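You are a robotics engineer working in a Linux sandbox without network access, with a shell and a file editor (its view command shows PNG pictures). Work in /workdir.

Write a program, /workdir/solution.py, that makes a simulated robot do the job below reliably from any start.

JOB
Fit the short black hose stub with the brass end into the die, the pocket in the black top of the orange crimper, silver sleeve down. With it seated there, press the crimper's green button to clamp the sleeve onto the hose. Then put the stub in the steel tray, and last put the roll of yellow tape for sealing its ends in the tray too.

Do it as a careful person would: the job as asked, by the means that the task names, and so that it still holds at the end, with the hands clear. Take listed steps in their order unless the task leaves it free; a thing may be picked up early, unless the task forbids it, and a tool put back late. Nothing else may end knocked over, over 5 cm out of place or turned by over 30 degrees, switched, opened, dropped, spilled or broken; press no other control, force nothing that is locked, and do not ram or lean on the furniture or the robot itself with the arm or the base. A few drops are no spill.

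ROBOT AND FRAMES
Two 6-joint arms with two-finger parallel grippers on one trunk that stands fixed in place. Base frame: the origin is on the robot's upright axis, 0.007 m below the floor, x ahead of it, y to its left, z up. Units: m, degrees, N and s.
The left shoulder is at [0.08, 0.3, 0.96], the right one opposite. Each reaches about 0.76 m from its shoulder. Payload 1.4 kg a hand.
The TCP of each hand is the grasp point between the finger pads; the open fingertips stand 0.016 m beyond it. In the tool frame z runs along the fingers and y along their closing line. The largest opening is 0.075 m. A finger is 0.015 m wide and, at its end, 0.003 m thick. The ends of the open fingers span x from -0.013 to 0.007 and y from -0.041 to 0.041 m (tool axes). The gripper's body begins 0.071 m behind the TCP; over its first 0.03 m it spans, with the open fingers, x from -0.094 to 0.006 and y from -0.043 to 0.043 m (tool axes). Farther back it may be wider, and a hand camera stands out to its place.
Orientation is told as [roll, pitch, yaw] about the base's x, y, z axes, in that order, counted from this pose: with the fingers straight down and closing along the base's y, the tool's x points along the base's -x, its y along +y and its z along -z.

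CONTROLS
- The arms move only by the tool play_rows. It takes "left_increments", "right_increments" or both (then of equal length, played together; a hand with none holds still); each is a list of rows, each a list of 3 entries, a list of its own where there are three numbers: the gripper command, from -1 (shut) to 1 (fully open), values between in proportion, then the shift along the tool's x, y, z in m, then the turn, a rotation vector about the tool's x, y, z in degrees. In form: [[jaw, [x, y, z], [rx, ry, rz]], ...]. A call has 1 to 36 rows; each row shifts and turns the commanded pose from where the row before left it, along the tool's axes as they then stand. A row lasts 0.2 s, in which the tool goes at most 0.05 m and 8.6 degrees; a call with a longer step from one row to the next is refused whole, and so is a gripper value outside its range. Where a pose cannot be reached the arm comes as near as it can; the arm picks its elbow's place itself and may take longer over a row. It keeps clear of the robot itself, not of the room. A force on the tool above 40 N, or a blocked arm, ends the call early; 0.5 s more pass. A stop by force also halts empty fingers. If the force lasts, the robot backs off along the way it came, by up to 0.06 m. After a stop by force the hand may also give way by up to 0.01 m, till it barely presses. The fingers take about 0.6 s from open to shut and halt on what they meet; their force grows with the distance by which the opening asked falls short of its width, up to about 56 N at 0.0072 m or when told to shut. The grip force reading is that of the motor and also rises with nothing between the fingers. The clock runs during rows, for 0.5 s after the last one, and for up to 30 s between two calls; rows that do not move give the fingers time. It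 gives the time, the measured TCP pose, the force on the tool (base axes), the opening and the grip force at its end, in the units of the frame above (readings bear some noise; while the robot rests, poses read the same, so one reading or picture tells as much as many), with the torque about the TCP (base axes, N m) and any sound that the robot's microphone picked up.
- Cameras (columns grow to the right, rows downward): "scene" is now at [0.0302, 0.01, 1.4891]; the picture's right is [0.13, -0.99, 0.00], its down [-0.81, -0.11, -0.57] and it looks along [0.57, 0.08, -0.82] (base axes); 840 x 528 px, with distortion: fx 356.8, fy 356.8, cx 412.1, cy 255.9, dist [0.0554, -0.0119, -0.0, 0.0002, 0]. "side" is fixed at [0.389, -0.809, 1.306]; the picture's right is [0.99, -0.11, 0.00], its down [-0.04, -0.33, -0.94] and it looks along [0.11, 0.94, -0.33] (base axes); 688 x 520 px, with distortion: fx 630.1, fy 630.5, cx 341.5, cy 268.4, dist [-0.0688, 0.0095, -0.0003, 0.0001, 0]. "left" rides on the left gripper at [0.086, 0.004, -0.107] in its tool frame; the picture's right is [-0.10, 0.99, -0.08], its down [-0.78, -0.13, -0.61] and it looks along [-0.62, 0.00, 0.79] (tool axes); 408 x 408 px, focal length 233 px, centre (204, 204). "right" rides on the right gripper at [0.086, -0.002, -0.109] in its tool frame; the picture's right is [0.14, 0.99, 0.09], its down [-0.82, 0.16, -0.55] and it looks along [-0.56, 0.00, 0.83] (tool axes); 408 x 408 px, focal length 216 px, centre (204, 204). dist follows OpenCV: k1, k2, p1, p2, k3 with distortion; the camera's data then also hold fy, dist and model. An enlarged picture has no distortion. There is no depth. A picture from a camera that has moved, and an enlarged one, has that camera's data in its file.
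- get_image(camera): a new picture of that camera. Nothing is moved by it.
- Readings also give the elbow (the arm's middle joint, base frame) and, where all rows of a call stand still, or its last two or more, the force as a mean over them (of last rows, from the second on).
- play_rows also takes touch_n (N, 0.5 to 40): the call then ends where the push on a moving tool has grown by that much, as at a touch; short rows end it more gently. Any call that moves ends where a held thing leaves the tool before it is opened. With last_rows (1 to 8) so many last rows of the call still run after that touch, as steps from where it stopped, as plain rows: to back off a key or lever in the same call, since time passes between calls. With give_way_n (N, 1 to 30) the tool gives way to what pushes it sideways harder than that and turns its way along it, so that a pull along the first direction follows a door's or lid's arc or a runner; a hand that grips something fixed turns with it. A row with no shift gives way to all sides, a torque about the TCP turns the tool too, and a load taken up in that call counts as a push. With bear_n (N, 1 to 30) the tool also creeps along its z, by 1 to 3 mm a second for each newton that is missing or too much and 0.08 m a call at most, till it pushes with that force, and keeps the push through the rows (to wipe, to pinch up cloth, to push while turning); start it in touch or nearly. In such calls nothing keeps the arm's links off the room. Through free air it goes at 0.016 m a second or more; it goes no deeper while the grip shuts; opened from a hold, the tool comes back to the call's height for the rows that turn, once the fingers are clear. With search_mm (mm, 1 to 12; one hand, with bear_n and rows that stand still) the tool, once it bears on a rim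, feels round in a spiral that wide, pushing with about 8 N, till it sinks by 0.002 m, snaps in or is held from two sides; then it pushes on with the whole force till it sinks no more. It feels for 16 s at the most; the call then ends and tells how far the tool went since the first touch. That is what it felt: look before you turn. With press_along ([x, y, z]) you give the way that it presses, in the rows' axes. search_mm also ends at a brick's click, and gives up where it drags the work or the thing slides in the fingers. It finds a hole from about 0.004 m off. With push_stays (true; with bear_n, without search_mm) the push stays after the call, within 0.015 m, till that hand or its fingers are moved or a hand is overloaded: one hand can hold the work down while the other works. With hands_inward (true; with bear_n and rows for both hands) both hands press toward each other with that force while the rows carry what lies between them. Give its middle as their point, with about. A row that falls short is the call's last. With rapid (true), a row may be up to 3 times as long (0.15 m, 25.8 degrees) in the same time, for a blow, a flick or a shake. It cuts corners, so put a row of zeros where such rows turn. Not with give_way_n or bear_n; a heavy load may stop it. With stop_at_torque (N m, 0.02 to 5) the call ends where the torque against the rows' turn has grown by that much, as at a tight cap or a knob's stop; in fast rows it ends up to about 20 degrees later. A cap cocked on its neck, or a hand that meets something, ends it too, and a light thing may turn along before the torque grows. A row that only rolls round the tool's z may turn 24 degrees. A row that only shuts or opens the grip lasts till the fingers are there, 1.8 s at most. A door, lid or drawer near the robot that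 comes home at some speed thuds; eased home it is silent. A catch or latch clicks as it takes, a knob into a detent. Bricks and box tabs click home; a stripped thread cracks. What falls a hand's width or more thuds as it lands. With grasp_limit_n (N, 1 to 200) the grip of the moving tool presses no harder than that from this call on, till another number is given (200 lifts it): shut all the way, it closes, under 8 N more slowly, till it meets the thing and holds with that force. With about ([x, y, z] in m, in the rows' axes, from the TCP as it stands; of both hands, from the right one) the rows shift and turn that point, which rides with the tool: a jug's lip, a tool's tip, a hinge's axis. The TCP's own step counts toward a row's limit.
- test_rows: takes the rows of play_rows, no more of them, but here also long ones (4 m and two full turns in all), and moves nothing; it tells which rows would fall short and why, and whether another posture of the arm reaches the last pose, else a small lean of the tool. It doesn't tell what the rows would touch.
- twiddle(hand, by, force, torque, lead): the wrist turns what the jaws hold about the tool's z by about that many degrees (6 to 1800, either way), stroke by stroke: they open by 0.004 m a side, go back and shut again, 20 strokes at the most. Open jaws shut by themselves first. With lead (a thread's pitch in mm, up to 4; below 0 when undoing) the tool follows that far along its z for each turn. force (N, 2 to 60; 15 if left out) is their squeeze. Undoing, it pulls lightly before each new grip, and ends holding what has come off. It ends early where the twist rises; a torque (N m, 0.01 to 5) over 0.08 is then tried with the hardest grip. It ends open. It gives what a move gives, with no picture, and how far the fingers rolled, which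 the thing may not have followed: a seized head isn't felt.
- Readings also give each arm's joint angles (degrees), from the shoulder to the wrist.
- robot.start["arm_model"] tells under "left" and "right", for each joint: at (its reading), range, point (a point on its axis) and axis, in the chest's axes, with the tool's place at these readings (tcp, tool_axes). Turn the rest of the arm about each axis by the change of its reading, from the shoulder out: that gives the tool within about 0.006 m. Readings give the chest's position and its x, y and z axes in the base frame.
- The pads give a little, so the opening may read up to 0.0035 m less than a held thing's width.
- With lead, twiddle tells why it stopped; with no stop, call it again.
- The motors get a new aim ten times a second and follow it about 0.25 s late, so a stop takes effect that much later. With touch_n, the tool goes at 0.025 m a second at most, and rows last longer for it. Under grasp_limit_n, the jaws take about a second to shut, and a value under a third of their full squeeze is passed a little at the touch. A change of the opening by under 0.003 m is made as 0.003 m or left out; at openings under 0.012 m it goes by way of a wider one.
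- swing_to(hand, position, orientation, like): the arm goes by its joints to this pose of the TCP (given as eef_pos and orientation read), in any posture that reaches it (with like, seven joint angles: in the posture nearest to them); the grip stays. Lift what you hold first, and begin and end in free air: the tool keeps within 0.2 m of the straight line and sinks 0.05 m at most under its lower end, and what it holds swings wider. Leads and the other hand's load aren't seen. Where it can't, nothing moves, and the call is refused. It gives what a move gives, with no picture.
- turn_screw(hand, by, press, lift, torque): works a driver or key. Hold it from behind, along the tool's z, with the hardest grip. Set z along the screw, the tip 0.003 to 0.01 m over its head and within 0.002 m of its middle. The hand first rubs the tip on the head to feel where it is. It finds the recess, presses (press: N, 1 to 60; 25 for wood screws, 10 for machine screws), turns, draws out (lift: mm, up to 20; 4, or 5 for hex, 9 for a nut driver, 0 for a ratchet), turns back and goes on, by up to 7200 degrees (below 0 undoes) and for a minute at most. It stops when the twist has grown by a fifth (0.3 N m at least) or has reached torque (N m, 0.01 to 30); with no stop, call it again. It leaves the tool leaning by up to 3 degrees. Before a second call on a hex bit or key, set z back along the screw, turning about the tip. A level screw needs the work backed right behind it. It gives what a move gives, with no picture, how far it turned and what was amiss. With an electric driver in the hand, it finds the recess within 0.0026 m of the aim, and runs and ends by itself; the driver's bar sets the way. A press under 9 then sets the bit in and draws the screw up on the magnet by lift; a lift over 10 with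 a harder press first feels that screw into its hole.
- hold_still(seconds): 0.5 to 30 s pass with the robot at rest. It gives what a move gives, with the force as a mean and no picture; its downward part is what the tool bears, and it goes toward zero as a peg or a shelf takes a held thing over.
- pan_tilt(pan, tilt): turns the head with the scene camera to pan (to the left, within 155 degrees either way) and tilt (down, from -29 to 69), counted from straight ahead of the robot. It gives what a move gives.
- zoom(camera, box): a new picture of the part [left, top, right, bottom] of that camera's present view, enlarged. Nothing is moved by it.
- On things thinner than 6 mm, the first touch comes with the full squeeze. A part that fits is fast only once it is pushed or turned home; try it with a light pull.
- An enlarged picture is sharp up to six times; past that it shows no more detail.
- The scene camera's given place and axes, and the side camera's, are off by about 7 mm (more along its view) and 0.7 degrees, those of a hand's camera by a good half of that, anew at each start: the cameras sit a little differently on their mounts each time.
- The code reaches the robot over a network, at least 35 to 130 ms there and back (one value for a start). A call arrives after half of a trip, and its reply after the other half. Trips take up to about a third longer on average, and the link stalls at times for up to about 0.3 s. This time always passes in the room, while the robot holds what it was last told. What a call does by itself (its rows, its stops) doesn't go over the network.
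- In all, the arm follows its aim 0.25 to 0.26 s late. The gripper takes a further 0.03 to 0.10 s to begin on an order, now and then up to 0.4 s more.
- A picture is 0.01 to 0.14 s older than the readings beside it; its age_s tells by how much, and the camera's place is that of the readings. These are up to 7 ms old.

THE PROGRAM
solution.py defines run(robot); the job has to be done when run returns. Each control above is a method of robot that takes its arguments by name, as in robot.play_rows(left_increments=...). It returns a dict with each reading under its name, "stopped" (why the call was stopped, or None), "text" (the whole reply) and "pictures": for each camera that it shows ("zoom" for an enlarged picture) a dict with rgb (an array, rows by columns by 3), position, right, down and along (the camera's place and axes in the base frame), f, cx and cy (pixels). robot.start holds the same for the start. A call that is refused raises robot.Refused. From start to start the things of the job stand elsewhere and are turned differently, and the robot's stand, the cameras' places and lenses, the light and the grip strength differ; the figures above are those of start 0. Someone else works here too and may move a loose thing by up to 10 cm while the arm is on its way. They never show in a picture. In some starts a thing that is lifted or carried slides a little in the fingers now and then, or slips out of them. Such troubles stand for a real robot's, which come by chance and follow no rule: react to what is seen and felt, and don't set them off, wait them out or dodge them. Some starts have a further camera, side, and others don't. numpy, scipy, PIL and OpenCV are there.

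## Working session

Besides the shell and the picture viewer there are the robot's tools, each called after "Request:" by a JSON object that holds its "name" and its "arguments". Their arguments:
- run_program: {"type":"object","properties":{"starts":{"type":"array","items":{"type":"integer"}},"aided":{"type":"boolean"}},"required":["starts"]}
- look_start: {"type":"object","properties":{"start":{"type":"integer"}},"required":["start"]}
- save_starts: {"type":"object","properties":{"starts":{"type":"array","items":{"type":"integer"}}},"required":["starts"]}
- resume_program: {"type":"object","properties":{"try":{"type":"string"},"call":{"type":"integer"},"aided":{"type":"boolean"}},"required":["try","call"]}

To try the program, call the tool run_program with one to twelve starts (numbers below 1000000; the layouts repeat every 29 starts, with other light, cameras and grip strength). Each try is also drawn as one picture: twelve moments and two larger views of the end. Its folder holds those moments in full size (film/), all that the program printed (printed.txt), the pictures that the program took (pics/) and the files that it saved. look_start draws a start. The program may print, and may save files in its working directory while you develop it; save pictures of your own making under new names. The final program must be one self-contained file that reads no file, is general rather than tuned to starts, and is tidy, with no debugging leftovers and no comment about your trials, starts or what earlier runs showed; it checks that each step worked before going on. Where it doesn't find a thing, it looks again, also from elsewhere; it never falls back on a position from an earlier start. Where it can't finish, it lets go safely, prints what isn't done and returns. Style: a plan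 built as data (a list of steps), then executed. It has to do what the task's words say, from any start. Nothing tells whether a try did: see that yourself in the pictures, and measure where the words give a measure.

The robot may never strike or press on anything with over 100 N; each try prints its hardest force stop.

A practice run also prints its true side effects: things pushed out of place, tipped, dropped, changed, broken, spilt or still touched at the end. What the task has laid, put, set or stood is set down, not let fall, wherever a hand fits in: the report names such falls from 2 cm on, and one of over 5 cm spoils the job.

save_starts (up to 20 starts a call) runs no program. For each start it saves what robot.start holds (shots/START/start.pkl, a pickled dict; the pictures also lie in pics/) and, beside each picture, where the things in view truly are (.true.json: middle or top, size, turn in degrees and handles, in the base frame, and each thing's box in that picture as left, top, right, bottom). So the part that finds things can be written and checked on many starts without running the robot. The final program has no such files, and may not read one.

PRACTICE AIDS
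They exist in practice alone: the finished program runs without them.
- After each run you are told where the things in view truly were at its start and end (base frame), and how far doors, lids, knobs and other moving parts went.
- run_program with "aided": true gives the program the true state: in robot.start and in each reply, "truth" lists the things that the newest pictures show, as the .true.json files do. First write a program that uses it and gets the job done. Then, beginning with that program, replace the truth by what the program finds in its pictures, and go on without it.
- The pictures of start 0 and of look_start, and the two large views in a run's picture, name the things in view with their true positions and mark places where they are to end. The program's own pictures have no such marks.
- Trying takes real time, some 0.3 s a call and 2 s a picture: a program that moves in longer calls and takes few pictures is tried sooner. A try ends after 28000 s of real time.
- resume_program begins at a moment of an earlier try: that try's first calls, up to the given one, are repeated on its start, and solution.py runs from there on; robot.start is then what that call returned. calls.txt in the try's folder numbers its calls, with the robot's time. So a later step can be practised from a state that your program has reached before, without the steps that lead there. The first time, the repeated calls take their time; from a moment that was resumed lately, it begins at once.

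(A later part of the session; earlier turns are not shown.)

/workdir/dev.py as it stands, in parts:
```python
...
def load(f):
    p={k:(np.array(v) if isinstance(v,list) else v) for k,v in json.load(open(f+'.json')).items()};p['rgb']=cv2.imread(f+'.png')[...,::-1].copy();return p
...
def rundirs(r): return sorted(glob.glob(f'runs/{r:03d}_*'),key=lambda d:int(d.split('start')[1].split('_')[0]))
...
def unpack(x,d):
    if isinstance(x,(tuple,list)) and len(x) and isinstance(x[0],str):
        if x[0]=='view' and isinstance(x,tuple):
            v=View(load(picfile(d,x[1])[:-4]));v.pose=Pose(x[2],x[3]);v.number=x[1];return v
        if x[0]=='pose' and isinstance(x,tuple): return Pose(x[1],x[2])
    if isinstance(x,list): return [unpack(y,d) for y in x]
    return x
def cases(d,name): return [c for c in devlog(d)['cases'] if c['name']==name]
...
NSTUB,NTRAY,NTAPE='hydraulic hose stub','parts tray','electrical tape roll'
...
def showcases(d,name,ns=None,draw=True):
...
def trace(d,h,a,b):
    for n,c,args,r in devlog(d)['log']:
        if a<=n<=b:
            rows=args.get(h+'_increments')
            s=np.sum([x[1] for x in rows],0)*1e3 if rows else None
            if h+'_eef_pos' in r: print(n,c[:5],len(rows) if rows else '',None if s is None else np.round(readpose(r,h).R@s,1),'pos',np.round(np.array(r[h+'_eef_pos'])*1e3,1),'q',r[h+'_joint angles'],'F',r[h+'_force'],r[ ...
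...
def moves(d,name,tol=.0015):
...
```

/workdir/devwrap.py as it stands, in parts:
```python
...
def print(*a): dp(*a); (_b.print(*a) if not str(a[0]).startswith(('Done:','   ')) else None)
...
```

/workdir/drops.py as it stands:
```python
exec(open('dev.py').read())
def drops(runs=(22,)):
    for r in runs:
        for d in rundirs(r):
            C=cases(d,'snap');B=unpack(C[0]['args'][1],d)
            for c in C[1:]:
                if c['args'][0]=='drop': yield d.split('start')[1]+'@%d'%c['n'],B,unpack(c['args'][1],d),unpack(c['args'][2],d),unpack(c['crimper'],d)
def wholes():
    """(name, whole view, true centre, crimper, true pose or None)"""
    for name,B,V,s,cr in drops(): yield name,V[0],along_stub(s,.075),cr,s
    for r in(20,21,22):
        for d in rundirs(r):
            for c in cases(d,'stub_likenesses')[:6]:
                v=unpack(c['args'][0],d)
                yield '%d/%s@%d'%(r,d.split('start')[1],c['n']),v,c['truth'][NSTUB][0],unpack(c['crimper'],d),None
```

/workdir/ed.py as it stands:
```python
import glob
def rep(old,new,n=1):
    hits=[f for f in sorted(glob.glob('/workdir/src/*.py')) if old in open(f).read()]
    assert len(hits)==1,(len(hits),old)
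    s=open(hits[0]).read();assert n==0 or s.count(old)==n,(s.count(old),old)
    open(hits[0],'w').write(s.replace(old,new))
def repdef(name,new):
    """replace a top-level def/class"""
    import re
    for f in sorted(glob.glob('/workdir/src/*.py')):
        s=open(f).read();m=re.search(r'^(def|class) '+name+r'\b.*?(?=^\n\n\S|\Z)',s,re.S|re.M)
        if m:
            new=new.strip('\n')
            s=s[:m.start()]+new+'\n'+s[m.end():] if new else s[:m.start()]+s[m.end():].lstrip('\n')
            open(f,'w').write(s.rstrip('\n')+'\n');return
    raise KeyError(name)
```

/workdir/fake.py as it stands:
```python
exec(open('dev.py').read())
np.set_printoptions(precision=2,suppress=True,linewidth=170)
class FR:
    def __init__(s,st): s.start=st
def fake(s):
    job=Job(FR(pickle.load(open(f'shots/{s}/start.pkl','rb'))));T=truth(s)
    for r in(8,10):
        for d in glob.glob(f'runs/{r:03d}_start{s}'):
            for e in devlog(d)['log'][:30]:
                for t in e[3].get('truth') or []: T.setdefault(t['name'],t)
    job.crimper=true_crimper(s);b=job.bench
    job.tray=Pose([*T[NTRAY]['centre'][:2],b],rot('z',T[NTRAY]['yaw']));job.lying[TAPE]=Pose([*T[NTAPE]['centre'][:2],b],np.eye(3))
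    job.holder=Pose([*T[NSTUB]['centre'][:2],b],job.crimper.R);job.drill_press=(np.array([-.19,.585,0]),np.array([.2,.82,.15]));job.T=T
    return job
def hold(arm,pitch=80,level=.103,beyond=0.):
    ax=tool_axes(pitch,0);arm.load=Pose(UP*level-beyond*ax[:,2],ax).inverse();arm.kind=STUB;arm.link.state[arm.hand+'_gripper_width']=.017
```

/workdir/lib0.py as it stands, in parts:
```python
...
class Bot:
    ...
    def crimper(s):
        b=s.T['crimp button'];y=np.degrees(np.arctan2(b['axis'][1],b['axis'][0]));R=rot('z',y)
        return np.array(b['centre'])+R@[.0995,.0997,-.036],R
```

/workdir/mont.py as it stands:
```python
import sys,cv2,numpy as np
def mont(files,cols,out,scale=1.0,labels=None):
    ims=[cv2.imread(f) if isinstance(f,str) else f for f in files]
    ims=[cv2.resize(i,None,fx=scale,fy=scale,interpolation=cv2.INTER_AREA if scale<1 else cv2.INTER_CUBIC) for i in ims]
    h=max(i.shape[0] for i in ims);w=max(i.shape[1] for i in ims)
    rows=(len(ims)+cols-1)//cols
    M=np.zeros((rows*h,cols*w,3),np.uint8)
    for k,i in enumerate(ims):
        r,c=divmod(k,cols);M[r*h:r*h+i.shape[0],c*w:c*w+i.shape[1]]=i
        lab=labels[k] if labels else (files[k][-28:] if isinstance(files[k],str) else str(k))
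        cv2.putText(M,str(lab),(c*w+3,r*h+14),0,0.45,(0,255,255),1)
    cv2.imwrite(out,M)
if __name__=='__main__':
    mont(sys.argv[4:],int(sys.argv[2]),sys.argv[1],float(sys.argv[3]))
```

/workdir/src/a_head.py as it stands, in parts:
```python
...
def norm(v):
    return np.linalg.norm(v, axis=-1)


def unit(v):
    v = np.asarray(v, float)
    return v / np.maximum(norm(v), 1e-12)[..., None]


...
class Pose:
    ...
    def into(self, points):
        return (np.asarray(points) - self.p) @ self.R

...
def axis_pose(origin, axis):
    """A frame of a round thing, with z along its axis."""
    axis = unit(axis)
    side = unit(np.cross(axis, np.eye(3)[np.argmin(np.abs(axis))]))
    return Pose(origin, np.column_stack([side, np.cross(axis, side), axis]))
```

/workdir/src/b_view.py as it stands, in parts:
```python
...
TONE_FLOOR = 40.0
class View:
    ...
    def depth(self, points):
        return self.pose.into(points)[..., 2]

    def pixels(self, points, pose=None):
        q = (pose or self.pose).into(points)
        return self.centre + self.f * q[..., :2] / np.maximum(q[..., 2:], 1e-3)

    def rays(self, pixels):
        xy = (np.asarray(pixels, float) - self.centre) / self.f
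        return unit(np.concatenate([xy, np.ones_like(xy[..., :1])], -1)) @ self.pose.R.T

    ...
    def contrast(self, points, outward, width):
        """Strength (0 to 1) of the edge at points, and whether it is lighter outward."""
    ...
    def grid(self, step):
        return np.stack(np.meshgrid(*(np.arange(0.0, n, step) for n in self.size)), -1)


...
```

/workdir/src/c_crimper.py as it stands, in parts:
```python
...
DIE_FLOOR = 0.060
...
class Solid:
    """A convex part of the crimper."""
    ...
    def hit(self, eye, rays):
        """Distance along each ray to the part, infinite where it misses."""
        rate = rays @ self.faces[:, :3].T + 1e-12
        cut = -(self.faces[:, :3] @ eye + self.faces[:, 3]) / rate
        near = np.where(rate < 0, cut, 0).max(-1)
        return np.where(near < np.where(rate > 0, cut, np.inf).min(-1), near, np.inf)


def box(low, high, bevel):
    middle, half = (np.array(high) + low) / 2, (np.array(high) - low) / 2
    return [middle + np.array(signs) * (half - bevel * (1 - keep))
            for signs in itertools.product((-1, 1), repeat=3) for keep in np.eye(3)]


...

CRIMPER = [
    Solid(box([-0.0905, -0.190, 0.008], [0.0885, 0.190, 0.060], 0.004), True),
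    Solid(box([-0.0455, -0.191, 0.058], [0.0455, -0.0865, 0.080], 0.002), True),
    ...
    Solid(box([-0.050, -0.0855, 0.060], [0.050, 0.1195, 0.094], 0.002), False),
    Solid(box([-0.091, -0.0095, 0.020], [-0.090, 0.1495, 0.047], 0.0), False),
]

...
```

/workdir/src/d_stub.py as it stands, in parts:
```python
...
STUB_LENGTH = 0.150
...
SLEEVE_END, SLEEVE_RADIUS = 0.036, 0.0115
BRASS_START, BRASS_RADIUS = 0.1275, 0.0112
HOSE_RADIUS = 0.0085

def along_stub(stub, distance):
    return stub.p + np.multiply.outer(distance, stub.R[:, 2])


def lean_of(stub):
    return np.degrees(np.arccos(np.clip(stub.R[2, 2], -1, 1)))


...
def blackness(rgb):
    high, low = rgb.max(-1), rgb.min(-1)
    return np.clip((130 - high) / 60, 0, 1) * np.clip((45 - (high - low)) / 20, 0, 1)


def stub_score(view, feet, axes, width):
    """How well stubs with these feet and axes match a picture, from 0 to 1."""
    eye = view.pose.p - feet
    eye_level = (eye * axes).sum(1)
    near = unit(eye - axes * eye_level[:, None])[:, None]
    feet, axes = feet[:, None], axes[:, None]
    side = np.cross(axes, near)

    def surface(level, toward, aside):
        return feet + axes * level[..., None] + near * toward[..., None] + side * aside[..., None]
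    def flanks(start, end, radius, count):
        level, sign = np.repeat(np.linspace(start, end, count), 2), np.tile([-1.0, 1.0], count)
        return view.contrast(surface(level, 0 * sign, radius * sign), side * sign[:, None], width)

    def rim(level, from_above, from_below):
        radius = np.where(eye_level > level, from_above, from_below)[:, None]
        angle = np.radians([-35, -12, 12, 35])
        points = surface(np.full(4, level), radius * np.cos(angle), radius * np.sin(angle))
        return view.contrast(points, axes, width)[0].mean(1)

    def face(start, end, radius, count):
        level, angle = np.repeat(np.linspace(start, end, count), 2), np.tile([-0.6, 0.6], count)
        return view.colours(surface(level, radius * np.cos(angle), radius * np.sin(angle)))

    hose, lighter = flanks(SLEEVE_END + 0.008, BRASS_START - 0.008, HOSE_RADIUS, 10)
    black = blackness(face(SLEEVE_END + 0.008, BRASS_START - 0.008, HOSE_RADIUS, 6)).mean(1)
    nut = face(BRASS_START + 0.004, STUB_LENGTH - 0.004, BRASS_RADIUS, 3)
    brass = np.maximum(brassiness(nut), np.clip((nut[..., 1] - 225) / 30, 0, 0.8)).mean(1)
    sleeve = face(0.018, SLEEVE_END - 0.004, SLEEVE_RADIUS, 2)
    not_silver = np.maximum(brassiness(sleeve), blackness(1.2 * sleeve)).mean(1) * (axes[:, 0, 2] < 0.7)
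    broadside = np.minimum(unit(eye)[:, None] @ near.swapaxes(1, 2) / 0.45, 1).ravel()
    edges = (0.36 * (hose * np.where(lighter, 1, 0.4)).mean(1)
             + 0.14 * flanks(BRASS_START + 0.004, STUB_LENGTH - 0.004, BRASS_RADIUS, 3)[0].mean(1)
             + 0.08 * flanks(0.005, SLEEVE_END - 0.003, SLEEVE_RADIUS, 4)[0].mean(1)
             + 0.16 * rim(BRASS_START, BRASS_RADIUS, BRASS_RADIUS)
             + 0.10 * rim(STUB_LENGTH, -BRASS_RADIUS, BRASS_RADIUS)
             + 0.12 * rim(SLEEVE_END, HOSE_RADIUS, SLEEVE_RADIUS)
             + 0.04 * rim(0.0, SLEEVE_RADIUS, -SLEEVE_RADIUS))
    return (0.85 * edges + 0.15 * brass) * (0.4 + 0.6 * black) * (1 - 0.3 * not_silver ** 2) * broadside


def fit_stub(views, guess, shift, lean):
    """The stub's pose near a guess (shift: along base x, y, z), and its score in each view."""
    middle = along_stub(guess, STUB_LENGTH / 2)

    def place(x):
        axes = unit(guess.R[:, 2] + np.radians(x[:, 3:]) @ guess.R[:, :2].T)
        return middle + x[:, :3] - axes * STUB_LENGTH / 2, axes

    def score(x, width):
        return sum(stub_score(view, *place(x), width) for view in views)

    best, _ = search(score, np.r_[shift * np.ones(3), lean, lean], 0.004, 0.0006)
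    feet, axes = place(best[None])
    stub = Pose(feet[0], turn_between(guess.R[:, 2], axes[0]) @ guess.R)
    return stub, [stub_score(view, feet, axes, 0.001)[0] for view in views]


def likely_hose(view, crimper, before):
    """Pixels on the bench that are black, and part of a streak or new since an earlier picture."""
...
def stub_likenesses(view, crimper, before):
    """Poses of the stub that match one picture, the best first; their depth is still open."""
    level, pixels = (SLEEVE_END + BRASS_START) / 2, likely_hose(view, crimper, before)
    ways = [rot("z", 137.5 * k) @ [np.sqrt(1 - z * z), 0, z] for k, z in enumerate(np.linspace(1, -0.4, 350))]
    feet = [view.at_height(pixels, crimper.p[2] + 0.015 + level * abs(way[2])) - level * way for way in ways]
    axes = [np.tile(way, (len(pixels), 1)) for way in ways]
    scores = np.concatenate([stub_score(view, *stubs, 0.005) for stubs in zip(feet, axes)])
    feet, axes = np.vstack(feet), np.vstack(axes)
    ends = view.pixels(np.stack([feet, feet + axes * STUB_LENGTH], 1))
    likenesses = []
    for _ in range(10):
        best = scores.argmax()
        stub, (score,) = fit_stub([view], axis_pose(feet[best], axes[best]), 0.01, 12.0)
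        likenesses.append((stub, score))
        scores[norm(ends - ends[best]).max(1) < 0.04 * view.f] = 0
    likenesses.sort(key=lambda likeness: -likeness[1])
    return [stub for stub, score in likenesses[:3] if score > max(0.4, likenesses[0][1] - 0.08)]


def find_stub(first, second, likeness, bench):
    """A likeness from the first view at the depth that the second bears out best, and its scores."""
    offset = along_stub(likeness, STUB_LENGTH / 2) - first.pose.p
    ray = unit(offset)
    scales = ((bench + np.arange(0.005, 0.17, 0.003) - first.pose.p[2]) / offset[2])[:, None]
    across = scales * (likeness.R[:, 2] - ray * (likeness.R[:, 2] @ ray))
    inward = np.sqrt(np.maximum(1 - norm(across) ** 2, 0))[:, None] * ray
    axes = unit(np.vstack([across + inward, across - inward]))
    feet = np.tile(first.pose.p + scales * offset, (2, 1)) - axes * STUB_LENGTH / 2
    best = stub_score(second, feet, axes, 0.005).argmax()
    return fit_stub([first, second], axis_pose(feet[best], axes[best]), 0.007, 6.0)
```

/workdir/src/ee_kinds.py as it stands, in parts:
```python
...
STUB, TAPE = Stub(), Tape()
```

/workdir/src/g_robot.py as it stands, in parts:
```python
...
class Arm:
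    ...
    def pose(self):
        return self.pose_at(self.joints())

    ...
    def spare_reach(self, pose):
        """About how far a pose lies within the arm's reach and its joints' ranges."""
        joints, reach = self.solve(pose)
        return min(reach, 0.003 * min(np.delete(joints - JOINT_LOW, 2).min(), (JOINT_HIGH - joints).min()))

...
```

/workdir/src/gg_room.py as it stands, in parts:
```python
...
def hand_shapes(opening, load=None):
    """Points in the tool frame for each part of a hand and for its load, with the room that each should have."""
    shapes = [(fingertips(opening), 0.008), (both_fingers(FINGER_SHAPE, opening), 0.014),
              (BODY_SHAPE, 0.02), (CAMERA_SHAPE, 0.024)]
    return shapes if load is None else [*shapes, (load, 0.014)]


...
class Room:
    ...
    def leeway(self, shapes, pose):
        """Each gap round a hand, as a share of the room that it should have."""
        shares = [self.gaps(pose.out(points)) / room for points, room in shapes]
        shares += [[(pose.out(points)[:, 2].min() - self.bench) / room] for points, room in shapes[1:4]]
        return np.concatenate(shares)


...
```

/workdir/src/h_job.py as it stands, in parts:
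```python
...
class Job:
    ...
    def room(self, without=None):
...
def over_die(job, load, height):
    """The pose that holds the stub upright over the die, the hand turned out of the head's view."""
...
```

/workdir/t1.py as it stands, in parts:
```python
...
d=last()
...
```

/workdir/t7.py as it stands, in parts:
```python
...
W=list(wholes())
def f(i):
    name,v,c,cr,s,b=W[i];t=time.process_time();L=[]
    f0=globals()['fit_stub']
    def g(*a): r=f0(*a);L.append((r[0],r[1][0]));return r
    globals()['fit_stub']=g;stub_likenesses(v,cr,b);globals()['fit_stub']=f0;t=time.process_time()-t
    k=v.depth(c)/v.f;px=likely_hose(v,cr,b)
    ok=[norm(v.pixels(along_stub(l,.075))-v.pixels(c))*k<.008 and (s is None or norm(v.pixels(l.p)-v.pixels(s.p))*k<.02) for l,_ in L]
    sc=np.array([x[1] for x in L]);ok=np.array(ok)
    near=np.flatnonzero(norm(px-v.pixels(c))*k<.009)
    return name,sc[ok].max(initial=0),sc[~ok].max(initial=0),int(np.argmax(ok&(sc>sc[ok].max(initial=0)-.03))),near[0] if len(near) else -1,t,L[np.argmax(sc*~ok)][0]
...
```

View /workdir/v/a.png

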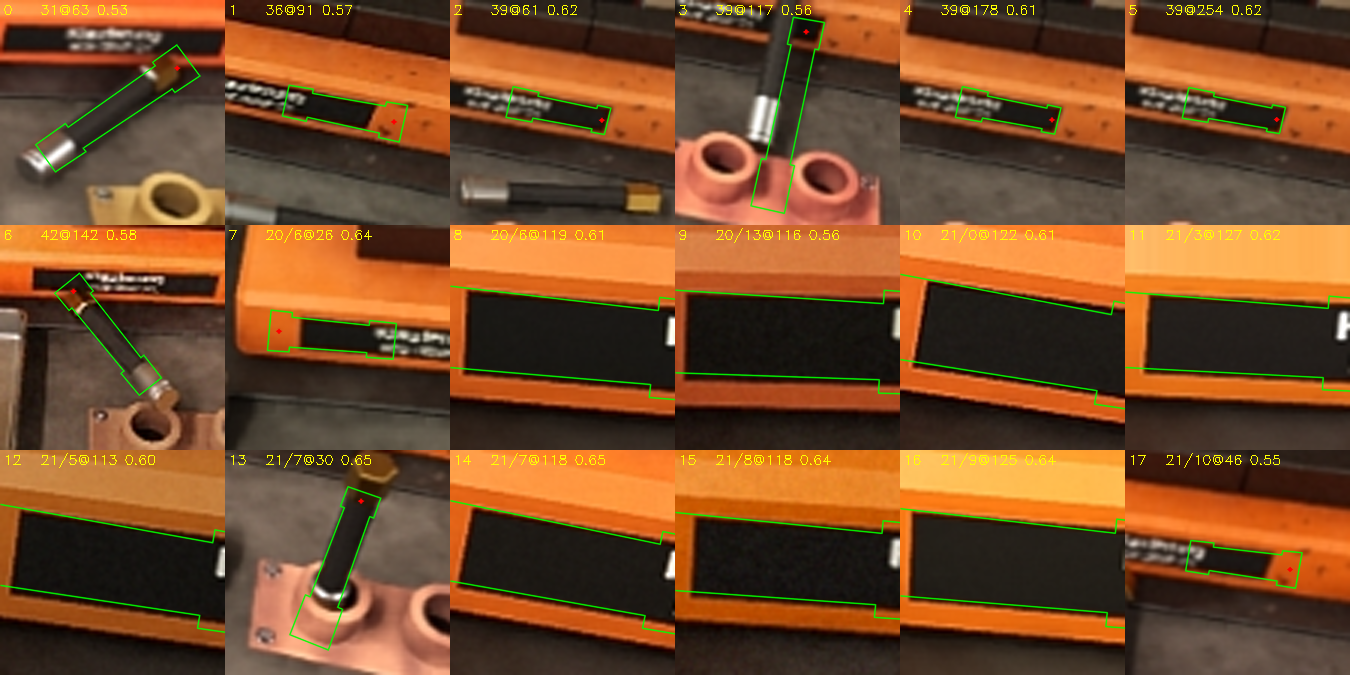

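```bash
cd /workdir && cp -r src /tmp/src_before && cat > t.py <<'E'
from ed import *
rep('''    def rim(level, from_above, from_below):
''','''    def rim(level, from_above, from_below, light_side=0):
''')
rep('''        return view.contrast(points, axes, width)[0].mean(1)
''','''        strength, lighter = view.contrast(points, axes * (light_side or 1), width)
        return (strength * np.where(lighter | (light_side == 0), 1, 0.4)).mean(1)
''')
rep('rim(BRASS_START, BRASS_RADIUS, BRASS_RADIUS)','rim(BRASS_START, BRASS_RADIUS, BRASS_RADIUS, 1)')
rep('rim(SLEEVE_END, HOSE_RADIUS, SLEEVE_RADIUS)','rim(SLEEVE_END, HOSE_RADIUS, SLEEVE_RADIUS, -1)')
rep('''    likenesses = []
    for _ in range(10):''','''    hoses = view.pixels(feet[:, None] + axes[:, None] * (level + np.array([[-0.025], [0.025]])))
    scores[np.isfinite(LABEL.hit(crimper.into(view.pose.p), view.rays(hoses) @ crimper.R)).all(1)] = 0
    likenesses = []
    for _ in range(10):''')
rep('''    Solid(box([-0.091, -0.0095, 0.020], [-0.090, 0.1495, 0.047], 0.0), False),
''','''    LABEL,
''')
rep('''CRIMPER = [
''','''LABEL = Solid(box([-0.091, -0.0095, 0.020], [-0.090, 0.1495, 0.047], 0.0), False)
CRIMPER = [
''')
rep('0.04 * view.f','0.025 * view.f')
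E
python3 t.py; python3 t7.py
cat > t8.py <<'E'
# refit logged cases; compare errors
exec(open('dev.py').read())
from multiprocessing import Pool
cv2.setNumThreads(1)
def f(d):
    R=[]
    for c in cases(d,'fit_stub'):
        a=unpack(c['args'],d);r=unpack(c['result'],d);t=c['truth'][NSTUB][0]
        if len(a[0])>1 or a[0][0].size[0]>500: continue
        n=fit_stub(*a);R.append((norm(along_stub(r[0],.075)-t)*1e3,norm(along_stub(n[0],.075)-t)*1e3,r[1][0],n[1][0]))
    return R
for r in(21,22):
    R=np.array(sum(Pool(2).map(f,rundirs(r)),[]));print(r,len(R));print(np.percentile(R,[2,10,50,90,98],axis=0).T.round(2))
E
python3 t8.py
```

```text
86 t 2.685453047895349
31@63 true 0.52 other 0.53 rank 6 pixelrank 10
36@91 true 0.61 other 0.57 rank 0 pixelrank 9
39@117 true 0.56 other 0.55 rank 9 pixelrank 13
42@60 true 0.66 other 0.62 rank 0 pixelrank 0
42@142 true 0.54 other 0.58 rank 5 pixelrank 4
20/13@26 true 0.65 other 0.61 rank 0 pixelrank 10
20/13@116 true 0.56 other 0.56 rank 0 pixelrank 19
21/1@26 true 0.66 other 0.62 rank 0 pixelrank 5
21/3@127 true 0.63 other 0.62 rank 0 pixelrank 3
21/7@30 true 0.66 other 0.64 rank 0 pixelrank 38
21/7@118 true 0.65 other 0.56 rank 4 pixelrank 4
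21/9@125 true 0.61 other 0.64 rank 2 pixelrank 5
21/10@46 true 0.52 other 0.51 rank 8 pixelrank 0
21/10@70 true 0.53 other 0.52 rank 5 pixelrank 5
21/10@94 true 0.00 other 0.50 rank 0 pixelrank 47
21/10@124 true 0.50 other 0.50 rank 8 pixelrank 57
21/10@131 true 0.51 other 0.51 rank 8 pixelrank 0
21/14@28 true 0.64 other 0.62 rank 0 pixelrank 2
21/15@28 true 0.66 other 0.64 rank 0 pixelrank 2
21/17@121 true 0.65 other 0.65 rank 0 pixelrank 15
22/29@26 true 0.63 other 0.62 rank 0 pixelrank 13
22/29@123 true 0.60 other 0.56 rank 0 pixelrank 18
22/39@28 true 0.67 other 0.62 rank 0 pixelrank 15
22/42@26 true 0.67 other 0.62 rank 0 pixelrank 3
22/44@28 true 0.67 other 0.62 rank 0 pixelrank 6
21 187
[[ 1.32  2.59  4.47  9.51 14.7 ]
 [ 1.39  2.54  4.44  9.43 13.58]
 [ 0.56  0.59  0.64  0.69  0.72]
 [ 0.55  0.59  0.64  0.69  0.72]]
22 314
[[ 1.91  3.19  5.24 10.45 17.41]
 [ 1.85  3.    5.39  9.44 19.91]
 [ 0.48  0.56  0.65  0.7   0.73]
 [ 0.41  0.54  0.64  0.69  0.72]]
```

```bash
cd /workdir && cat > t9.py <<'E'
exec(open('t7.py').read().split('def f(i)')[0])
def f(i):
    name,v,c,cr,s,b=W[i];L=[]
    f0=globals()['fit_stub']
    def g(*a): r=f0(*a);L.append(r[0]);return r
    globals()['fit_stub']=g;stub_likenesses(v,cr,b);globals()['fit_stub']=f0
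    if s is not None: L.append(fit_stub([v],s,.003,2.)[0])
    k=v.depth(c)/v.f
    e=[max(norm(v.pixels(along_stub(l,.075))-v.pixels(c))*k,0 if s is None else norm(v.pixels(l.p)-v.pixels(s.p))*k/2) for l in L]
    return [(l.p,l.R[:,2],x) for l,x in zip(L,e)]
pickle.dump(Pool(2).map(f,range(len(W))),open('cand.pkl','wb'))
E
python3 t9.py; cat > t10.py <<'E'
exec(open('t7.py').read().split('def f(i)')[0])
import inspect
src=open('src/d_stub.py').read();src=src[src.index('def stub_score'):src.index('    edges = (0.36')].replace('stub_score','feats')
src+='''    T=lambda c:np.log(c.max(-1)+40)
    H=face(SLEEVE_END + 0.005, BRASS_START - 0.005, HOSE_RADIUS, 8);S=face(0.006, SLEEVE_END - 0.004, SLEEVE_RADIUS, 4)
    return dict(hose=(hose * np.where(lighter, 1, 0.4)).mean(1),bfl=flanks(BRASS_START + 0.004, STUB_LENGTH - 0.004, BRASS_RADIUS, 3)[0].mean(1),
      sfl=flanks(0.005, SLEEVE_END - 0.003, SLEEVE_RADIUS, 4)[0].mean(1),r1=rim(BRASS_START, BRASS_RADIUS, BRASS_RADIUS,1),r2=rim(STUB_LENGTH, -BRASS_RADIUS, BRASS_RADIUS),
      r3=rim(SLEEVE_END, HOSE_RADIUS, SLEEVE_RADIUS,-1),r4=rim(0.0, SLEEVE_RADIUS, -SLEEVE_RADIUS),black=black,brass=brass,ns=not_silver,light=np.clip(T(sleeve).mean(1)-T(H).mean(1),0,.5)*2,
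      uni=np.minimum(T(H).reshape(len(H),-1,2).std(1).mean(1)*4,1),sat=((S.max(-1)-S.min(-1))/(S.max(-1)+10)).mean(1),broad=broadside)
'''
exec(src)
C=pickle.load(open('cand.pkl','rb'));X=[];Y=[];G=[];S0=[]
for i,(w,c) in enumerate(zip(W,C)):
    feet,axes,e=map(np.array,zip(*c));k=(e<.005)|(e>.009)
    F=feats(w[1],feet,axes,.001);X.append(np.array(list(F.values())).T[k]);Y.append((e<.005)[k]);G.append([i]*k.sum());S0.append(stub_score(w[1],feet,axes,.001)[k])
X,Y,G,S0=map(np.concatenate,(X,Y,G,S0));N=list(F)
from scipy.optimize import minimize
def loss(w): z=X@w[:-1]+w[-1];return np.logaddexp(0,np.where(Y,-z,z)).sum()+.03*(w[:-1]**2).sum()
w=minimize(loss,np.zeros(len(N)+1)).x
for j,n in enumerate(N): print('%6s w %5.1f pos %s neg %s'%(n,w[j],np.percentile(X[Y,j],[3,50,97]).round(2),np.percentile(X[~Y,j],[10,50,90]).round(2)))
z=X@w[:-1]+w[-1]
for nm,s in(('old',S0),('new',z)):
    m=sorted(((s[(G==g)&Y].max()-s[(G==g)&~Y].max())/s.std(),W[g][0]) for g in set(G) if Y[G==g].any());print(nm,[(round(float(a),1),b) for a,b in m[:8]])
E
python3 t10.py
```

```text
  hose w   3.3 pos [0.33 0.59 0.75] neg [0.27 0.53 0.72]
   bfl w   0.8 pos [0.4  0.55 0.72] neg [0.23 0.43 0.68]
   sfl w   6.1 pos [0.24 0.53 0.69] neg [0.16 0.42 0.66]
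    r1 w   5.8 pos [0.2  0.64 0.79] neg [0.08 0.57 0.74]
    r2 w   0.9 pos [0.04 0.61 0.76] neg [0.12 0.48 0.75]
    r3 w  12.6 pos [0.69 0.8  0.84] neg [0.03 0.23 0.72]
    r4 w   3.0 pos [0.09 0.42 0.71] neg [0.03 0.21 0.59]
 black w  -2.4 pos [0.93 1.   1.  ] neg [0.91 1.   1.  ]
 brass w   2.5 pos [0.88 1.   1.  ] neg [0.38 0.86 1.  ]
    ns w  -0.9 pos [0.  0.  0.5] neg [0.   0.   0.41]
 light w  -0.7 pos [0.85 1.   1.  ] neg [0.  0.4 1. ]
   uni w -13.3 pos [0.05 0.12 0.37] neg [0.2  0.44 0.94]
   sat w   1.2 pos [0.15 0.33 0.56] neg [0.21 0.31 0.48]
 broad w   0.0 pos [1. 1. 1.] neg [1. 1. 1.]
old [(-0.5, '42@142'), (-0.2, '21/9@125'), (-0.2, '20/13@116'), (-0.1, '31@63'), (-0.1, '21/10@124'), (-0.0, '44@61'), (-0.0, '21/3@127'), (0.0, '21/17@121')]
new [(0.0, '42@142'), (0.0, '31@63'), (0.1, '21/10@131'), (0.1, '21/10@46'), (0.2, '39@178'), (0.3, '44@61'), (0.3, '22/42@26'), (0.4, '21/14@28')]
```

```bash
cd /workdir && cat > t.py <<'E'
from ed import *
rep('''    black = blackness(face(SLEEVE_END + 0.008, BRASS_START - 0.008, HOSE_RADIUS, 6)).mean(1)
''','''    rubber = face(SLEEVE_END + 0.004 + width, BRASS_START - 0.004 - width, HOSE_RADIUS, 8)
    black = blackness(rubber).mean(1)
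    uneven = np.clip(np.log(rubber.max(-1) + TONE_FLOOR).reshape(-1, 8, 2).std(1).mean(1) - 0.04, 0, 0.2)
''')
s=open('src/d_stub.py').read();a=s.index('    edges = (0.36');b=s.index('\n\n\ndef fit_stub')
s=s[:a]+'''    edges = (0.32 * (hose * np.where(lighter, 1, 0.4)).mean(1)
             + 0.11 * flanks(BRASS_START + 0.004, STUB_LENGTH - 0.004, BRASS_RADIUS, 3)[0].mean(1)
             + 0.10 * flanks(0.005, SLEEVE_END - 0.003, SLEEVE_RADIUS, 4)[0].mean(1)
             + 0.14 * rim(BRASS_START, BRASS_RADIUS, BRASS_RADIUS, 1)
             + 0.08 * rim(STUB_LENGTH, -BRASS_RADIUS, BRASS_RADIUS)
             + 0.20 * rim(SLEEVE_END, HOSE_RADIUS, SLEEVE_RADIUS, -1)
             + 0.05 * rim(0.0, SLEEVE_RADIUS, -SLEEVE_RADIUS))
    colouring = (0.4 + 0.6 * black) * (1 - 1.3 * uneven) * (1 - 0.3 * not_silver ** 2)
    return (0.85 * edges + 0.15 * brass) * colouring * broadside'''+s[b:]
open('src/d_stub.py','w').write(s)
E
python3 t.py; python3 t7.py
cat > t8.py <<'E'
# refit logged cases with old and new scoring
exec(open('dev.py').read())
OLD=dict(globals());exec(open('/tmp/src_before/d_stub.py').read(),OLD)
from multiprocessing import Pool
cv2.setNumThreads(1)
def f(d):
    R=[]
    for c in cases(d,'fit_stub'):
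        a=unpack(c['args'],d);t=c['truth'][NSTUB][0]
        if c['result'][1][0]<.45 and len(a[0])==1 and a[0][0].size[0]>500 or ('start10' in d): continue
        r=OLD['fit_stub'](*a);n=fit_stub(*a);R.append((norm(along_stub(r[0],.075)-t)*1e3,norm(along_stub(n[0],.075)-t)*1e3,np.mean(r[1]),np.mean(n[1]),2 if len(a[0])>1 else a[0][0].size[0]>500,int(d.split('start')[1]),c['n']))
    return R
R=np.array(sum(Pool(2).map(f,rundirs(21)+rundirs(22)),[]))
for k in range(3): print(['hand','head','two'][k],(R[:,4]==k).sum());print(np.percentile(R[R[:,4]==k,:4],[0,2,10,50,90,98],axis=0).T.round(2))
print(R[np.argsort(R[:,3])[:8]].round(2))
E
python3 t8.py
```

```text
86 t 2.906756046151162
31@63 true 0.52 other 0.54 rank 2 pixelrank 10
39@178 true 0.61 other 0.59 rank 1 pixelrank 5
42@142 true 0.53 other 0.55 rank 1 pixelrank 4
21/10@46 true 0.53 other 0.50 rank 0 pixelrank 0
21/10@70 true 0.54 other 0.47 rank 0 pixelrank 5
21/10@94 true 0.51 other 0.49 rank 1 pixelrank 47
21/10@124 true 0.51 other 0.46 rank 0 pixelrank 57
21/10@131 true 0.52 other 0.49 rank 0 pixelrank 0
21/14@28 true 0.64 other 0.60 rank 0 pixelrank 2
22/29@26 true 0.64 other 0.62 rank 0 pixelrank 13
22/29@123 true 0.62 other 0.59 rank 0 pixelrank 18
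22/33@124 true 0.61 other 0.57 rank 0 pixelrank 0
hand 498
[[ 0.13  1.88  2.86  5.07  9.37 15.88]
 [ 0.08  2.07  2.93  5.08  9.62 16.16]
 [ 0.25  0.44  0.56  0.64  0.69  0.72]
 [ 0.15  0.38  0.45  0.54  0.63  0.68]]
head 69
[[ 0.3   0.58  1.7   7.06 23.07 40.15]
 [ 0.86  1.18  1.67  6.9  21.12 33.45]
 [ 0.29  0.33  0.4   0.61  0.71  0.72]
 [ 0.22  0.25  0.34  0.61  0.69  0.71]]
two 75
[[0.53 0.82 1.02 1.57 2.44 3.8 ]
 [0.54 0.81 1.19 1.78 2.49 2.8 ]
 [0.46 0.47 0.49 0.55 0.68 0.7 ]
 [0.36 0.36 0.38 0.43 0.69 0.71]]
[[ 48.75  45.8    0.25   0.15   0.    31.   141.  ]
 [ 19.66  19.04   0.29   0.22   1.    44.    86.  ]
 [  8.73   7.14   0.35   0.25   1.    42.   161.  ]
 [  4.25   4.29   0.32   0.27   1.     8.   108.  ]
 [270.62 270.1    0.29   0.28   0.    33.   259.  ]
 [ 16.74  12.5    0.4    0.28   0.    31.   128.  ]
 [276.03 277.     0.31   0.29   0.    33.   250.  ]
 [  8.57   8.71   0.38   0.3    1.    31.   122.  ]]
```

```bash
cd /workdir && cat > t.py <<'E'
from ed import *
rep('''def stub_score(view, feet, axes, width):
    """How well stubs with these feet and axes match a picture, from 0 to 1."""''','''def stub_score(view, feet, axes, width, bare):
    """How well stubs with these feet and axes match a picture, from 0 to 1; bare: nothing covers the hose."""''')
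rep('(1 - 1.3 * uneven)','(1 - 1.3 * uneven * bare)')
rep('face(SLEEVE_END + 0.004 + width, BRASS_START - 0.004 - width, HOSE_RADIUS, 8)','face(SLEEVE_END + 0.005 + width, BRASS_START - 0.005 - width, HOSE_RADIUS, 8)')
rep('def fit_stub(views, guess, shift, lean):','def fit_stub(views, guess, shift, lean, bare=False):')
rep('stub_score(view, *place(x), width)','stub_score(view, *place(x), width, bare)')
rep('stub_score(view, feet, axes, 0.001)','stub_score(view, feet, axes, 0.001, bare)')
rep('stub_score(view, *stubs, 0.005)','stub_score(view, *stubs, 0.005, bare=True)')
rep('axes[best]), 0.01, 12.0)','axes[best]), 0.01, 12.0, bare=True)')
rep('stub_score(second, feet, axes, 0.005)','stub_score(second, feet, axes, 0.005, bare=True)')
rep('axes[best]), 0.007, 6.0)','axes[best]), 0.007, 6.0, bare=True)')
E
python3 t.py; python3 t8.py
cat > t11.py <<'E'
exec(open('drops.py').read())
from multiprocessing import Pool
cv2.setNumThreads(1)
W=list(drops())
d='runs/021_start10';C={c['n']:c for c in cases(d,'find_stub')};L=cases(d,'stub_likenesses')
a=unpack(C[74]['args'],d);b=unpack(C[77]['args'],d);c=C[74]['truth'][NSTUB][0];cr=unpack(C[74]['crimper'],d)
W.append(('10',[unpack(L[0]['args'][0],d)],[unpack(L[1]['args'][0],d),0,a[0],b[1],a[1]],axis_pose(c-cr.R[:,0]*.075,cr.R[:,0]),cr))
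def f(i):
    name,B,V,s,cr=W[i];o=name
    for l in stub_likenesses(V[0],cr,B[0])[:1]:
        l,(sc,)=fit_stub([V[2]],l,.008,8.,True);o+=' %.2f'%sc
        for v in V[3:]:
            r,sc=find_stub(V[2],v,l,cr.p[2]);o+=' [%.2f %.2f e%.0f a%.0f]'%(*sc,norm(along_stub(r,.075)-along_stub(s,.075))*1e3,np.degrees(np.arccos(r.R[:,2]@s.R[:,2])))
    return o
print('\n'.join(Pool(2).map(f,range(len(W)))))
E
python3 t11.py
```

```text
hand 498
[[ 0.13  1.88  2.86  5.07  9.37 15.88]
 [ 0.08  2.05  2.99  5.05  9.61 18.04]
 [ 0.25  0.44  0.56  0.64  0.69  0.72]
 [ 0.23  0.45  0.57  0.65  0.7   0.73]]
head 69
[[ 0.3   0.58  1.7   7.06 23.07 40.15]
 [ 0.86  1.13  1.67  7.02 21.01 31.59]
 [ 0.29  0.33  0.4   0.61  0.71  0.72]
 [ 0.27  0.33  0.42  0.61  0.7   0.71]]
two 75
[[0.53 0.82 1.02 1.57 2.44 3.8 ]
 [0.57 0.82 1.19 1.7  2.24 3.76]
 [0.46 0.47 0.49 0.55 0.68 0.7 ]
 [0.48 0.48 0.5  0.56 0.69 0.71]]
[[ 48.75  49.11   0.25   0.23   0.    31.   141.  ]
 [ 19.66  18.7    0.29   0.27   1.    44.    86.  ]
 [270.62 269.57   0.29   0.31   0.    33.   259.  ]
 [  8.73  10.39   0.35   0.32   1.    42.   161.  ]
 [276.03 274.2    0.31   0.33   0.    33.   250.  ]
 [351.75 351.61   0.37   0.34   1.    29.    90.  ]
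 [ 16.74  16.78   0.4    0.35   0.    31.   128.  ]
 [  4.25   5.37   0.32   0.35   1.     8.   108.  ]]
29@60 0.60 [0.54 0.63 e5 a2] [0.59 0.58 e1 a2]
31@63 0.51 [0.57 0.46 e2 a2] [0.51 0.23 e34 a77]
31@98 0.57 [0.56 0.49 e2 a2] [0.57 0.37 e2 a1]
33@59 0.64 [0.67 0.46 e5 a1] [0.60 0.68 e4 a2]
36@64 0.74 [0.70 0.63 e1 a0] [0.71 0.67 e2 a0]
36@91 0.62 [0.61 0.59 e1 a3] [0.61 0.65 e3 a2]
36@119 0.67 [0.59 0.59 e1 a2] [0.67 0.65 e3 a1]
39@61 0.64 [0.63 0.56 e1 a4] [0.63 0.59 e1 a4]
39@90 0.70 [0.68 0.66 e2 a1] [0.67 0.64 e3 a1]
39@117 0.59 [0.58 0.56 e1 a3] [0.58 0.61 e1 a3]
39@178 0.53 [0.52 0.19 e3 a2] [0.52 0.45 e1 a2]
39@254 0.61 [0.59 0.54 e1 a2] [0.59 0.52 e1 a2]
42@60 0.71 [0.69 0.67 e4 a0] [0.70 0.63 e5 a0]
42@88 0.71 [0.71 0.66 e4 a2] [0.71 0.62 e5 a3]
42@115 0.69 [0.67 0.62 e4 a1] [0.67 0.65 e4 a1]
42@142 0.50 [0.48 0.21 e11 a87] [0.57 0.17 e35 a2]
44@61 0.65 [0.64 0.53 e2 a2] [0.65 0.42 e3 a3]
47@59 0.73 [0.72 0.67 e2 a0] [0.72 0.68 e0 a0]
47@87 0.71 [0.71 0.66 e2 a0] [0.71 0.64 e2 a1]
10 0.52 [0.51 0.54 e3 a4] [0.50 0.43 e4 a3]
```

```bash
cd /workdir && cat > t.py <<'E'
from ed import *
repdef('find_stub','''
def find_stub(views, likeness, bench):
    """A likeness from the first view at the depth and slant that all views bear out best, and its scores."""
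    offset = along_stub(likeness, HOSE_MIDDLE) - views[0].pose.p
    across = unit(np.cross(np.cross(offset, likeness.R[:, 2]), offset))
    height, slant, shift = (grid.reshape(-1, 1) for grid in np.meshgrid(
        np.arange(0.005, 0.17, 0.004), np.radians(np.arange(-65, 66, 5)), np.linspace(-0.012, 0.012, 7)))
    axes = across * np.cos(slant) + unit(offset) * np.sin(slant)
    feet = views[0].pose.p + offset * (bench + height - views[0].pose.p[2]) / offset[2] - axes * (HOSE_MIDDLE + shift)
    scores = sum(stub_score(view, feet, axes, 0.004, bare=True) for view in views)
    fits = [fit_stub(views, axis_pose(feet[k], axes[k]), 0.006, 6.0, bare=True) for k in np.argsort(-scores)[:9:4]]
    return max(fits, key=lambda fit: sum(fit[1]))
''')
rep('HOSE_RADIUS = 0.0085','HOSE_MIDDLE, HOSE_RADIUS = 0.082, 0.0085')
rep('''    level, pixels = (SLEEVE_END + BRASS_START) / 2, likely_hose(view, crimper, before)''','''    pixels = likely_hose(view, crimper, before)''')
rep('0.015 + level * abs(way[2])) - level * way','0.015 + HOSE_MIDDLE * abs(way[2])) - HOSE_MIDDLE * way')
rep('(level + np.array([[-0.025]','(HOSE_MIDDLE + np.array([[-0.025]')
E
python3 t.py; sed -i 's/find_stub(V\[2\],v,l/find_stub([V[2],v],l/' t11.py; python3 t11.py | grep -v '0\.[5-7][0-9] e[0-9] a[0-9]\].*0\.[5-7][0-9] e[0-9] a[0-9]\]'
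```

```text
31@63 0.52 [0.57 0.46 e3 a2] [0.57 0.55 e2 a1]
31@98 0.57 [0.57 0.50 e1 a2] [0.57 0.37 e1 a1]
33@59 0.64 [0.67 0.46 e5 a1] [0.60 0.68 e3 a2]
39@178 0.52 [0.59 0.13 e13 a84] [0.52 0.45 e1 a2]
42@142 0.45 [0.59 0.57 e2 a2] [0.60 0.38 e2 a2]
44@61 0.65 [0.64 0.53 e2 a2] [0.65 0.42 e3 a3]
10 0.52 [0.51 0.54 e3 a4] [0.51 0.43 e5 a3]
```

```bash
cd /workdir && cat > t.py <<'E'
exec(open('fake.py').read())
for s in(4,18,10,2,17):
    job=fake(s);job.lying[STUB]=None;arm=job.right;o=[]
    for pitch in(60,70,80,90,100):
      for lev in(.085,.095):
        hold(arm,pitch,lev,.005);P=over_die(job,arm.load,DIE_FLOOR);le=job.room().leeway(hand_shapes(STUB.opening),P);n=len(job.room().axes)
        o.append('%d/%.0f r%.0f l%.1f(%d,%d) t%.0f'%(pitch,lev*1e3,arm.spare_reach(P)*1e3,le.min(),le.argmin()//n,le.argmin()%n,lean_of(P@arm.load)))
    print(s,' | '.join(o))
d='runs/022_start47'
for c in cases(d,'fit_stub'):
    if c['n'] in(100,132,164): print(c['n'])
E
python3 t.py; grep slid runs/022_start47/dev.txt | cut -c1-100 | sed -n '3p;6p;9p'; grep slid runs/022_start33/dev.txt | cut -c1-100 | sed -n '4p;8p'
```

```text
4 60/85 r8 l1.8(3,0) t0 | 60/95 r4 l2.2(3,0) t0 | 70/85 r45 l0.7(3,0) t0 | 70/95 r41 l1.1(3,0) t0 | 80/85 r76 l-0.0(3,0) t0 | 80/95 r73 l0.0(3,0) t0 | 90/85 r99 l-0.7(3,0) t0 | 90/95 r96 l-0.7(3,0) t0 | 100/85 r91 l-1.1(3,0) t0 | 100/95 r96 l-0.8(3,0) t0
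18 60/85 r2 l1.5(3,0) t3 | 60/95 r4 l1.8(3,0) t4 | 70/85 r24 l0.7(3,0) t0 | 70/95 r19 l1.1(3,0) t0 | 80/85 r55 l-0.1(3,0) t0 | 80/95 r52 l0.0(3,0) t0 | 90/85 r79 l-0.7(3,0) t0 | 90/95 r76 l-0.7(3,0) t0 | 100/85 r92 l-1.1(3,0) t0 | 100/95 r90 l-0.8(3,0) t0
10 60/85 r4 l2.1(3,0) t11 | 60/95 r7 l2.3(3,0) t12 | 70/85 r3 l1.5(3,0) t4 | 70/95 r5 l1.6(3,0) t5 | 80/85 r15 l0.9(3,0) t0 | 80/95 r12 l0.9(3,0) t0 | 90/85 r38 l0.2(3,0) t0 | 90/95 r36 l0.2(3,0) t0 | 100/85 r51 l-0.5(3,0) t0 | 100/95 r49 l-0.7(3,0) t0
2 60/85 r2 l1.5(3,4) t18 | 60/95 r2 l1.7(3,4) t18 | 70/85 r4 l1.8(3,4) t12 | 70/95 r3 l1.9(3,4) t12 | 80/85 r4 l1.2(3,0) t6 | 80/95 r2 l1.3(3,0) t6 | 90/85 r2 l0.6(3,0) t0 | 90/95 r3 l0.6(3,0) t1 | 100/85 r13 l-0.3(3,0) t0 | 100/95 r12 l-0.3(3,0) t0
17 60/85 r38 l2.0(3,0) t0 | 60/95 r33 l2.3(3,0) t0 | 70/85 r77 l1.0(3,0) t0 | 70/95 r72 l1.2(3,0) t0 | 80/85 r110 l0.3(3,0) t0 | 80/95 r106 l0.3(3,0) t0 | 90/85 r135 l-0.4(3,0) t0 | 90/95 r132 l-0.4(3,0) t0 | 100/85 r81 l-1.1(3,0) t0 | 100/95 r87 l-0.7(3,0) t0
100
100
132
132
164
164
   [100] slid 4.2 mid [18.   1.1  3.6] axis [-98.2  -0.2 -18.9] open 0.0165
   [132] slid 2.6 mid [18.2  0.7 10.2] axis [-98.7   0.4 -16.3] open 0.0172
   [164] slid 3.2 mid [17.8  0.9 11.1] axis [-99.2   0.2 -12.8] open 0.0169
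   [83] slid 2.0 mid [-7.  -0.3  1.5] axis [99.9 -0.1 -3.5] open 0.0165
   [119] slid 9.6 mid [17.8  1.   7.5] axis [-99.9  -0.9  -3.3] open 0.0169
```

```bash
cd /workdir && cat > t.py <<'E'
exec(open('dev.py').read())
S=[[],[]]
for r in(20,21,22):
    for d in rundirs(r):
        last_=-99
        for c in cases(d,'fit_stub'):
            a=c['args']
            if a[2]!=.006 or a[3] not in(.5,2.): continue
            g=unpack(a[1],d);s=unpack(c['result'],d)[0];R=a[0][0][3]
            S[int(c['n']-last_<8)].append(abs((along_stub(s,.09)-along_stub(g,.09))@R[:,0])*1e3);last_=c['n']
for s in S: print(len(s),np.percentile(s,[50,90,97,100]))
A=[]
for s,n in((16,None),(9,None),(1,None),(8,None)):
    d=f'runs/021_start{s}';n=[c['n'] for c in cases(d,'fit_stub') if c['args'][2]==.004][-1]
    A+=showcases(d,'fit_stub',[n])[:1];moves(d,NTRAY)
    if s==16: trace(d,'left',n-5,n+1)
for s,n in((44,78),(44,83),(31,114),(31,128)):
    d=f'runs/022_start{s}';n=min((c['n'] for c in cases(d,'fit_stub') if c['args'][2]==.004),key=lambda k:abs(k-n));A+=showcases(d,'fit_stub',[n])[1:2]
mont(A,4,'v/a.png',.8)
E
python3 t.py; grep -B8 'true height 30' runs/021_start16/dev.txt | cut -c1-150; grep choose runs/021_start16/dev.txt | cut -c1-150 | tail -6
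```

```text
94 [1.6836 3.8639 4.2473 6.6002]
87 [ 0.366   2.1982  4.2421 12.9958]
115 play_  None pos [ 262.4  496.4 1115.9] q [-46.7, -20.9, 0.0, 97.7, 60.3, 87.0, 4.9] F [1.8, 1.3, 1.2] 0.075
116 play_  None pos [ 262.4  496.4 1115.9] q [-46.7, -20.9, 0.0, 97.7, 60.3, 87.0, 4.9] F [1.2, 0.6, 1.7] 0.075
117 play_  None pos [ 262.4  496.4 1115.9] q [-46.7, -20.9, 0.0, 97.7, 60.3, 87.0, 4.9] F [1.6, 0.1, 1.9] 0.075
119 play_  None pos [ 262.4  496.4 1115.9] q [-46.7, -20.9, 0.0, 97.7, 60.3, 87.0, 4.9] F [1.6, 1.1, 1.8] 0.075
   [112] fit_stub 0.1s score [0.65] foot [-155.6  252.9   69.4] lean 88.6 (true 94) err [-1.4  0.6  2.2]
   [112] fit_stub 0.1s score [0.65] foot [-155.6  253.8   68.1] lean 88.1 (true 94) err [-1.4  1.   1.5]
   [112] slid 4.3 mid [ 5.  -0.3  5.1] axis [-95.8  -0.4 -28.5] open 0.0165
   [114] fit_stub 0.1s score [0.33] foot [-153.4  250.6   69.9] lean 88.7 (true 94) err [ 0.6 -2.   2.5]
   [118] fit_stub 0.1s score [0.63] foot [-157.   257.7   23.3] lean 85.4 (true 93) err [-2.6  2.8 -0.6]
   [118] fit_stub 0.1s score [0.63] foot [-156.8  258.    22.7] lean 85.0 (true 93) err [-2.5  2.9 -0.8]
   [118] slid 5.6 mid [ 3.1 -0.5  7.2] axis [-94.7  -0.3 -32.1] open 0.0165
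     offset [3.3 5.1 4.6] q2 43
   [118] let_go lag [-1.2  2.2 14.5] F [-7.0, -8.5, 0.8] true height 30.00000000000003 tilt 93
   [94] choose_pose 1.1s right pitch 78 q [ 21.2  44.6  66.8 -12.4 -14.    2.4] reach 55 leeway [0.8 2.  2.2] cost 0.4
   [94] choose_pose 2.2s right pitch 31 q [  53.    60.    42.2   43.    -1.  -109.6] reach 16 leeway [0.7 0.9 0.9] cost 1.0
   [108] choose_pose 7.8s right pitch 31 q [  53.2   60.5   41.6   42.9   -2.4 -109.6] reach 16 leeway [0.7 0.8 0.8] cost 1.1
   [127] choose_pose 3.9s left pitch 14 q [10.  33.2 79.3 55.5 -2.2 -8.8] reach 82 leeway [1.6 2.2 2.9] cost 0.0
   [127] choose_pose 4.4s None cost inf
   [140] choose_pose 2.2s left pitch 17 q [-13.8  26.7  89.1  49.3   1.2 -18.6] reach 108 leeway [0.9 1.  1.1] cost 0.0
```

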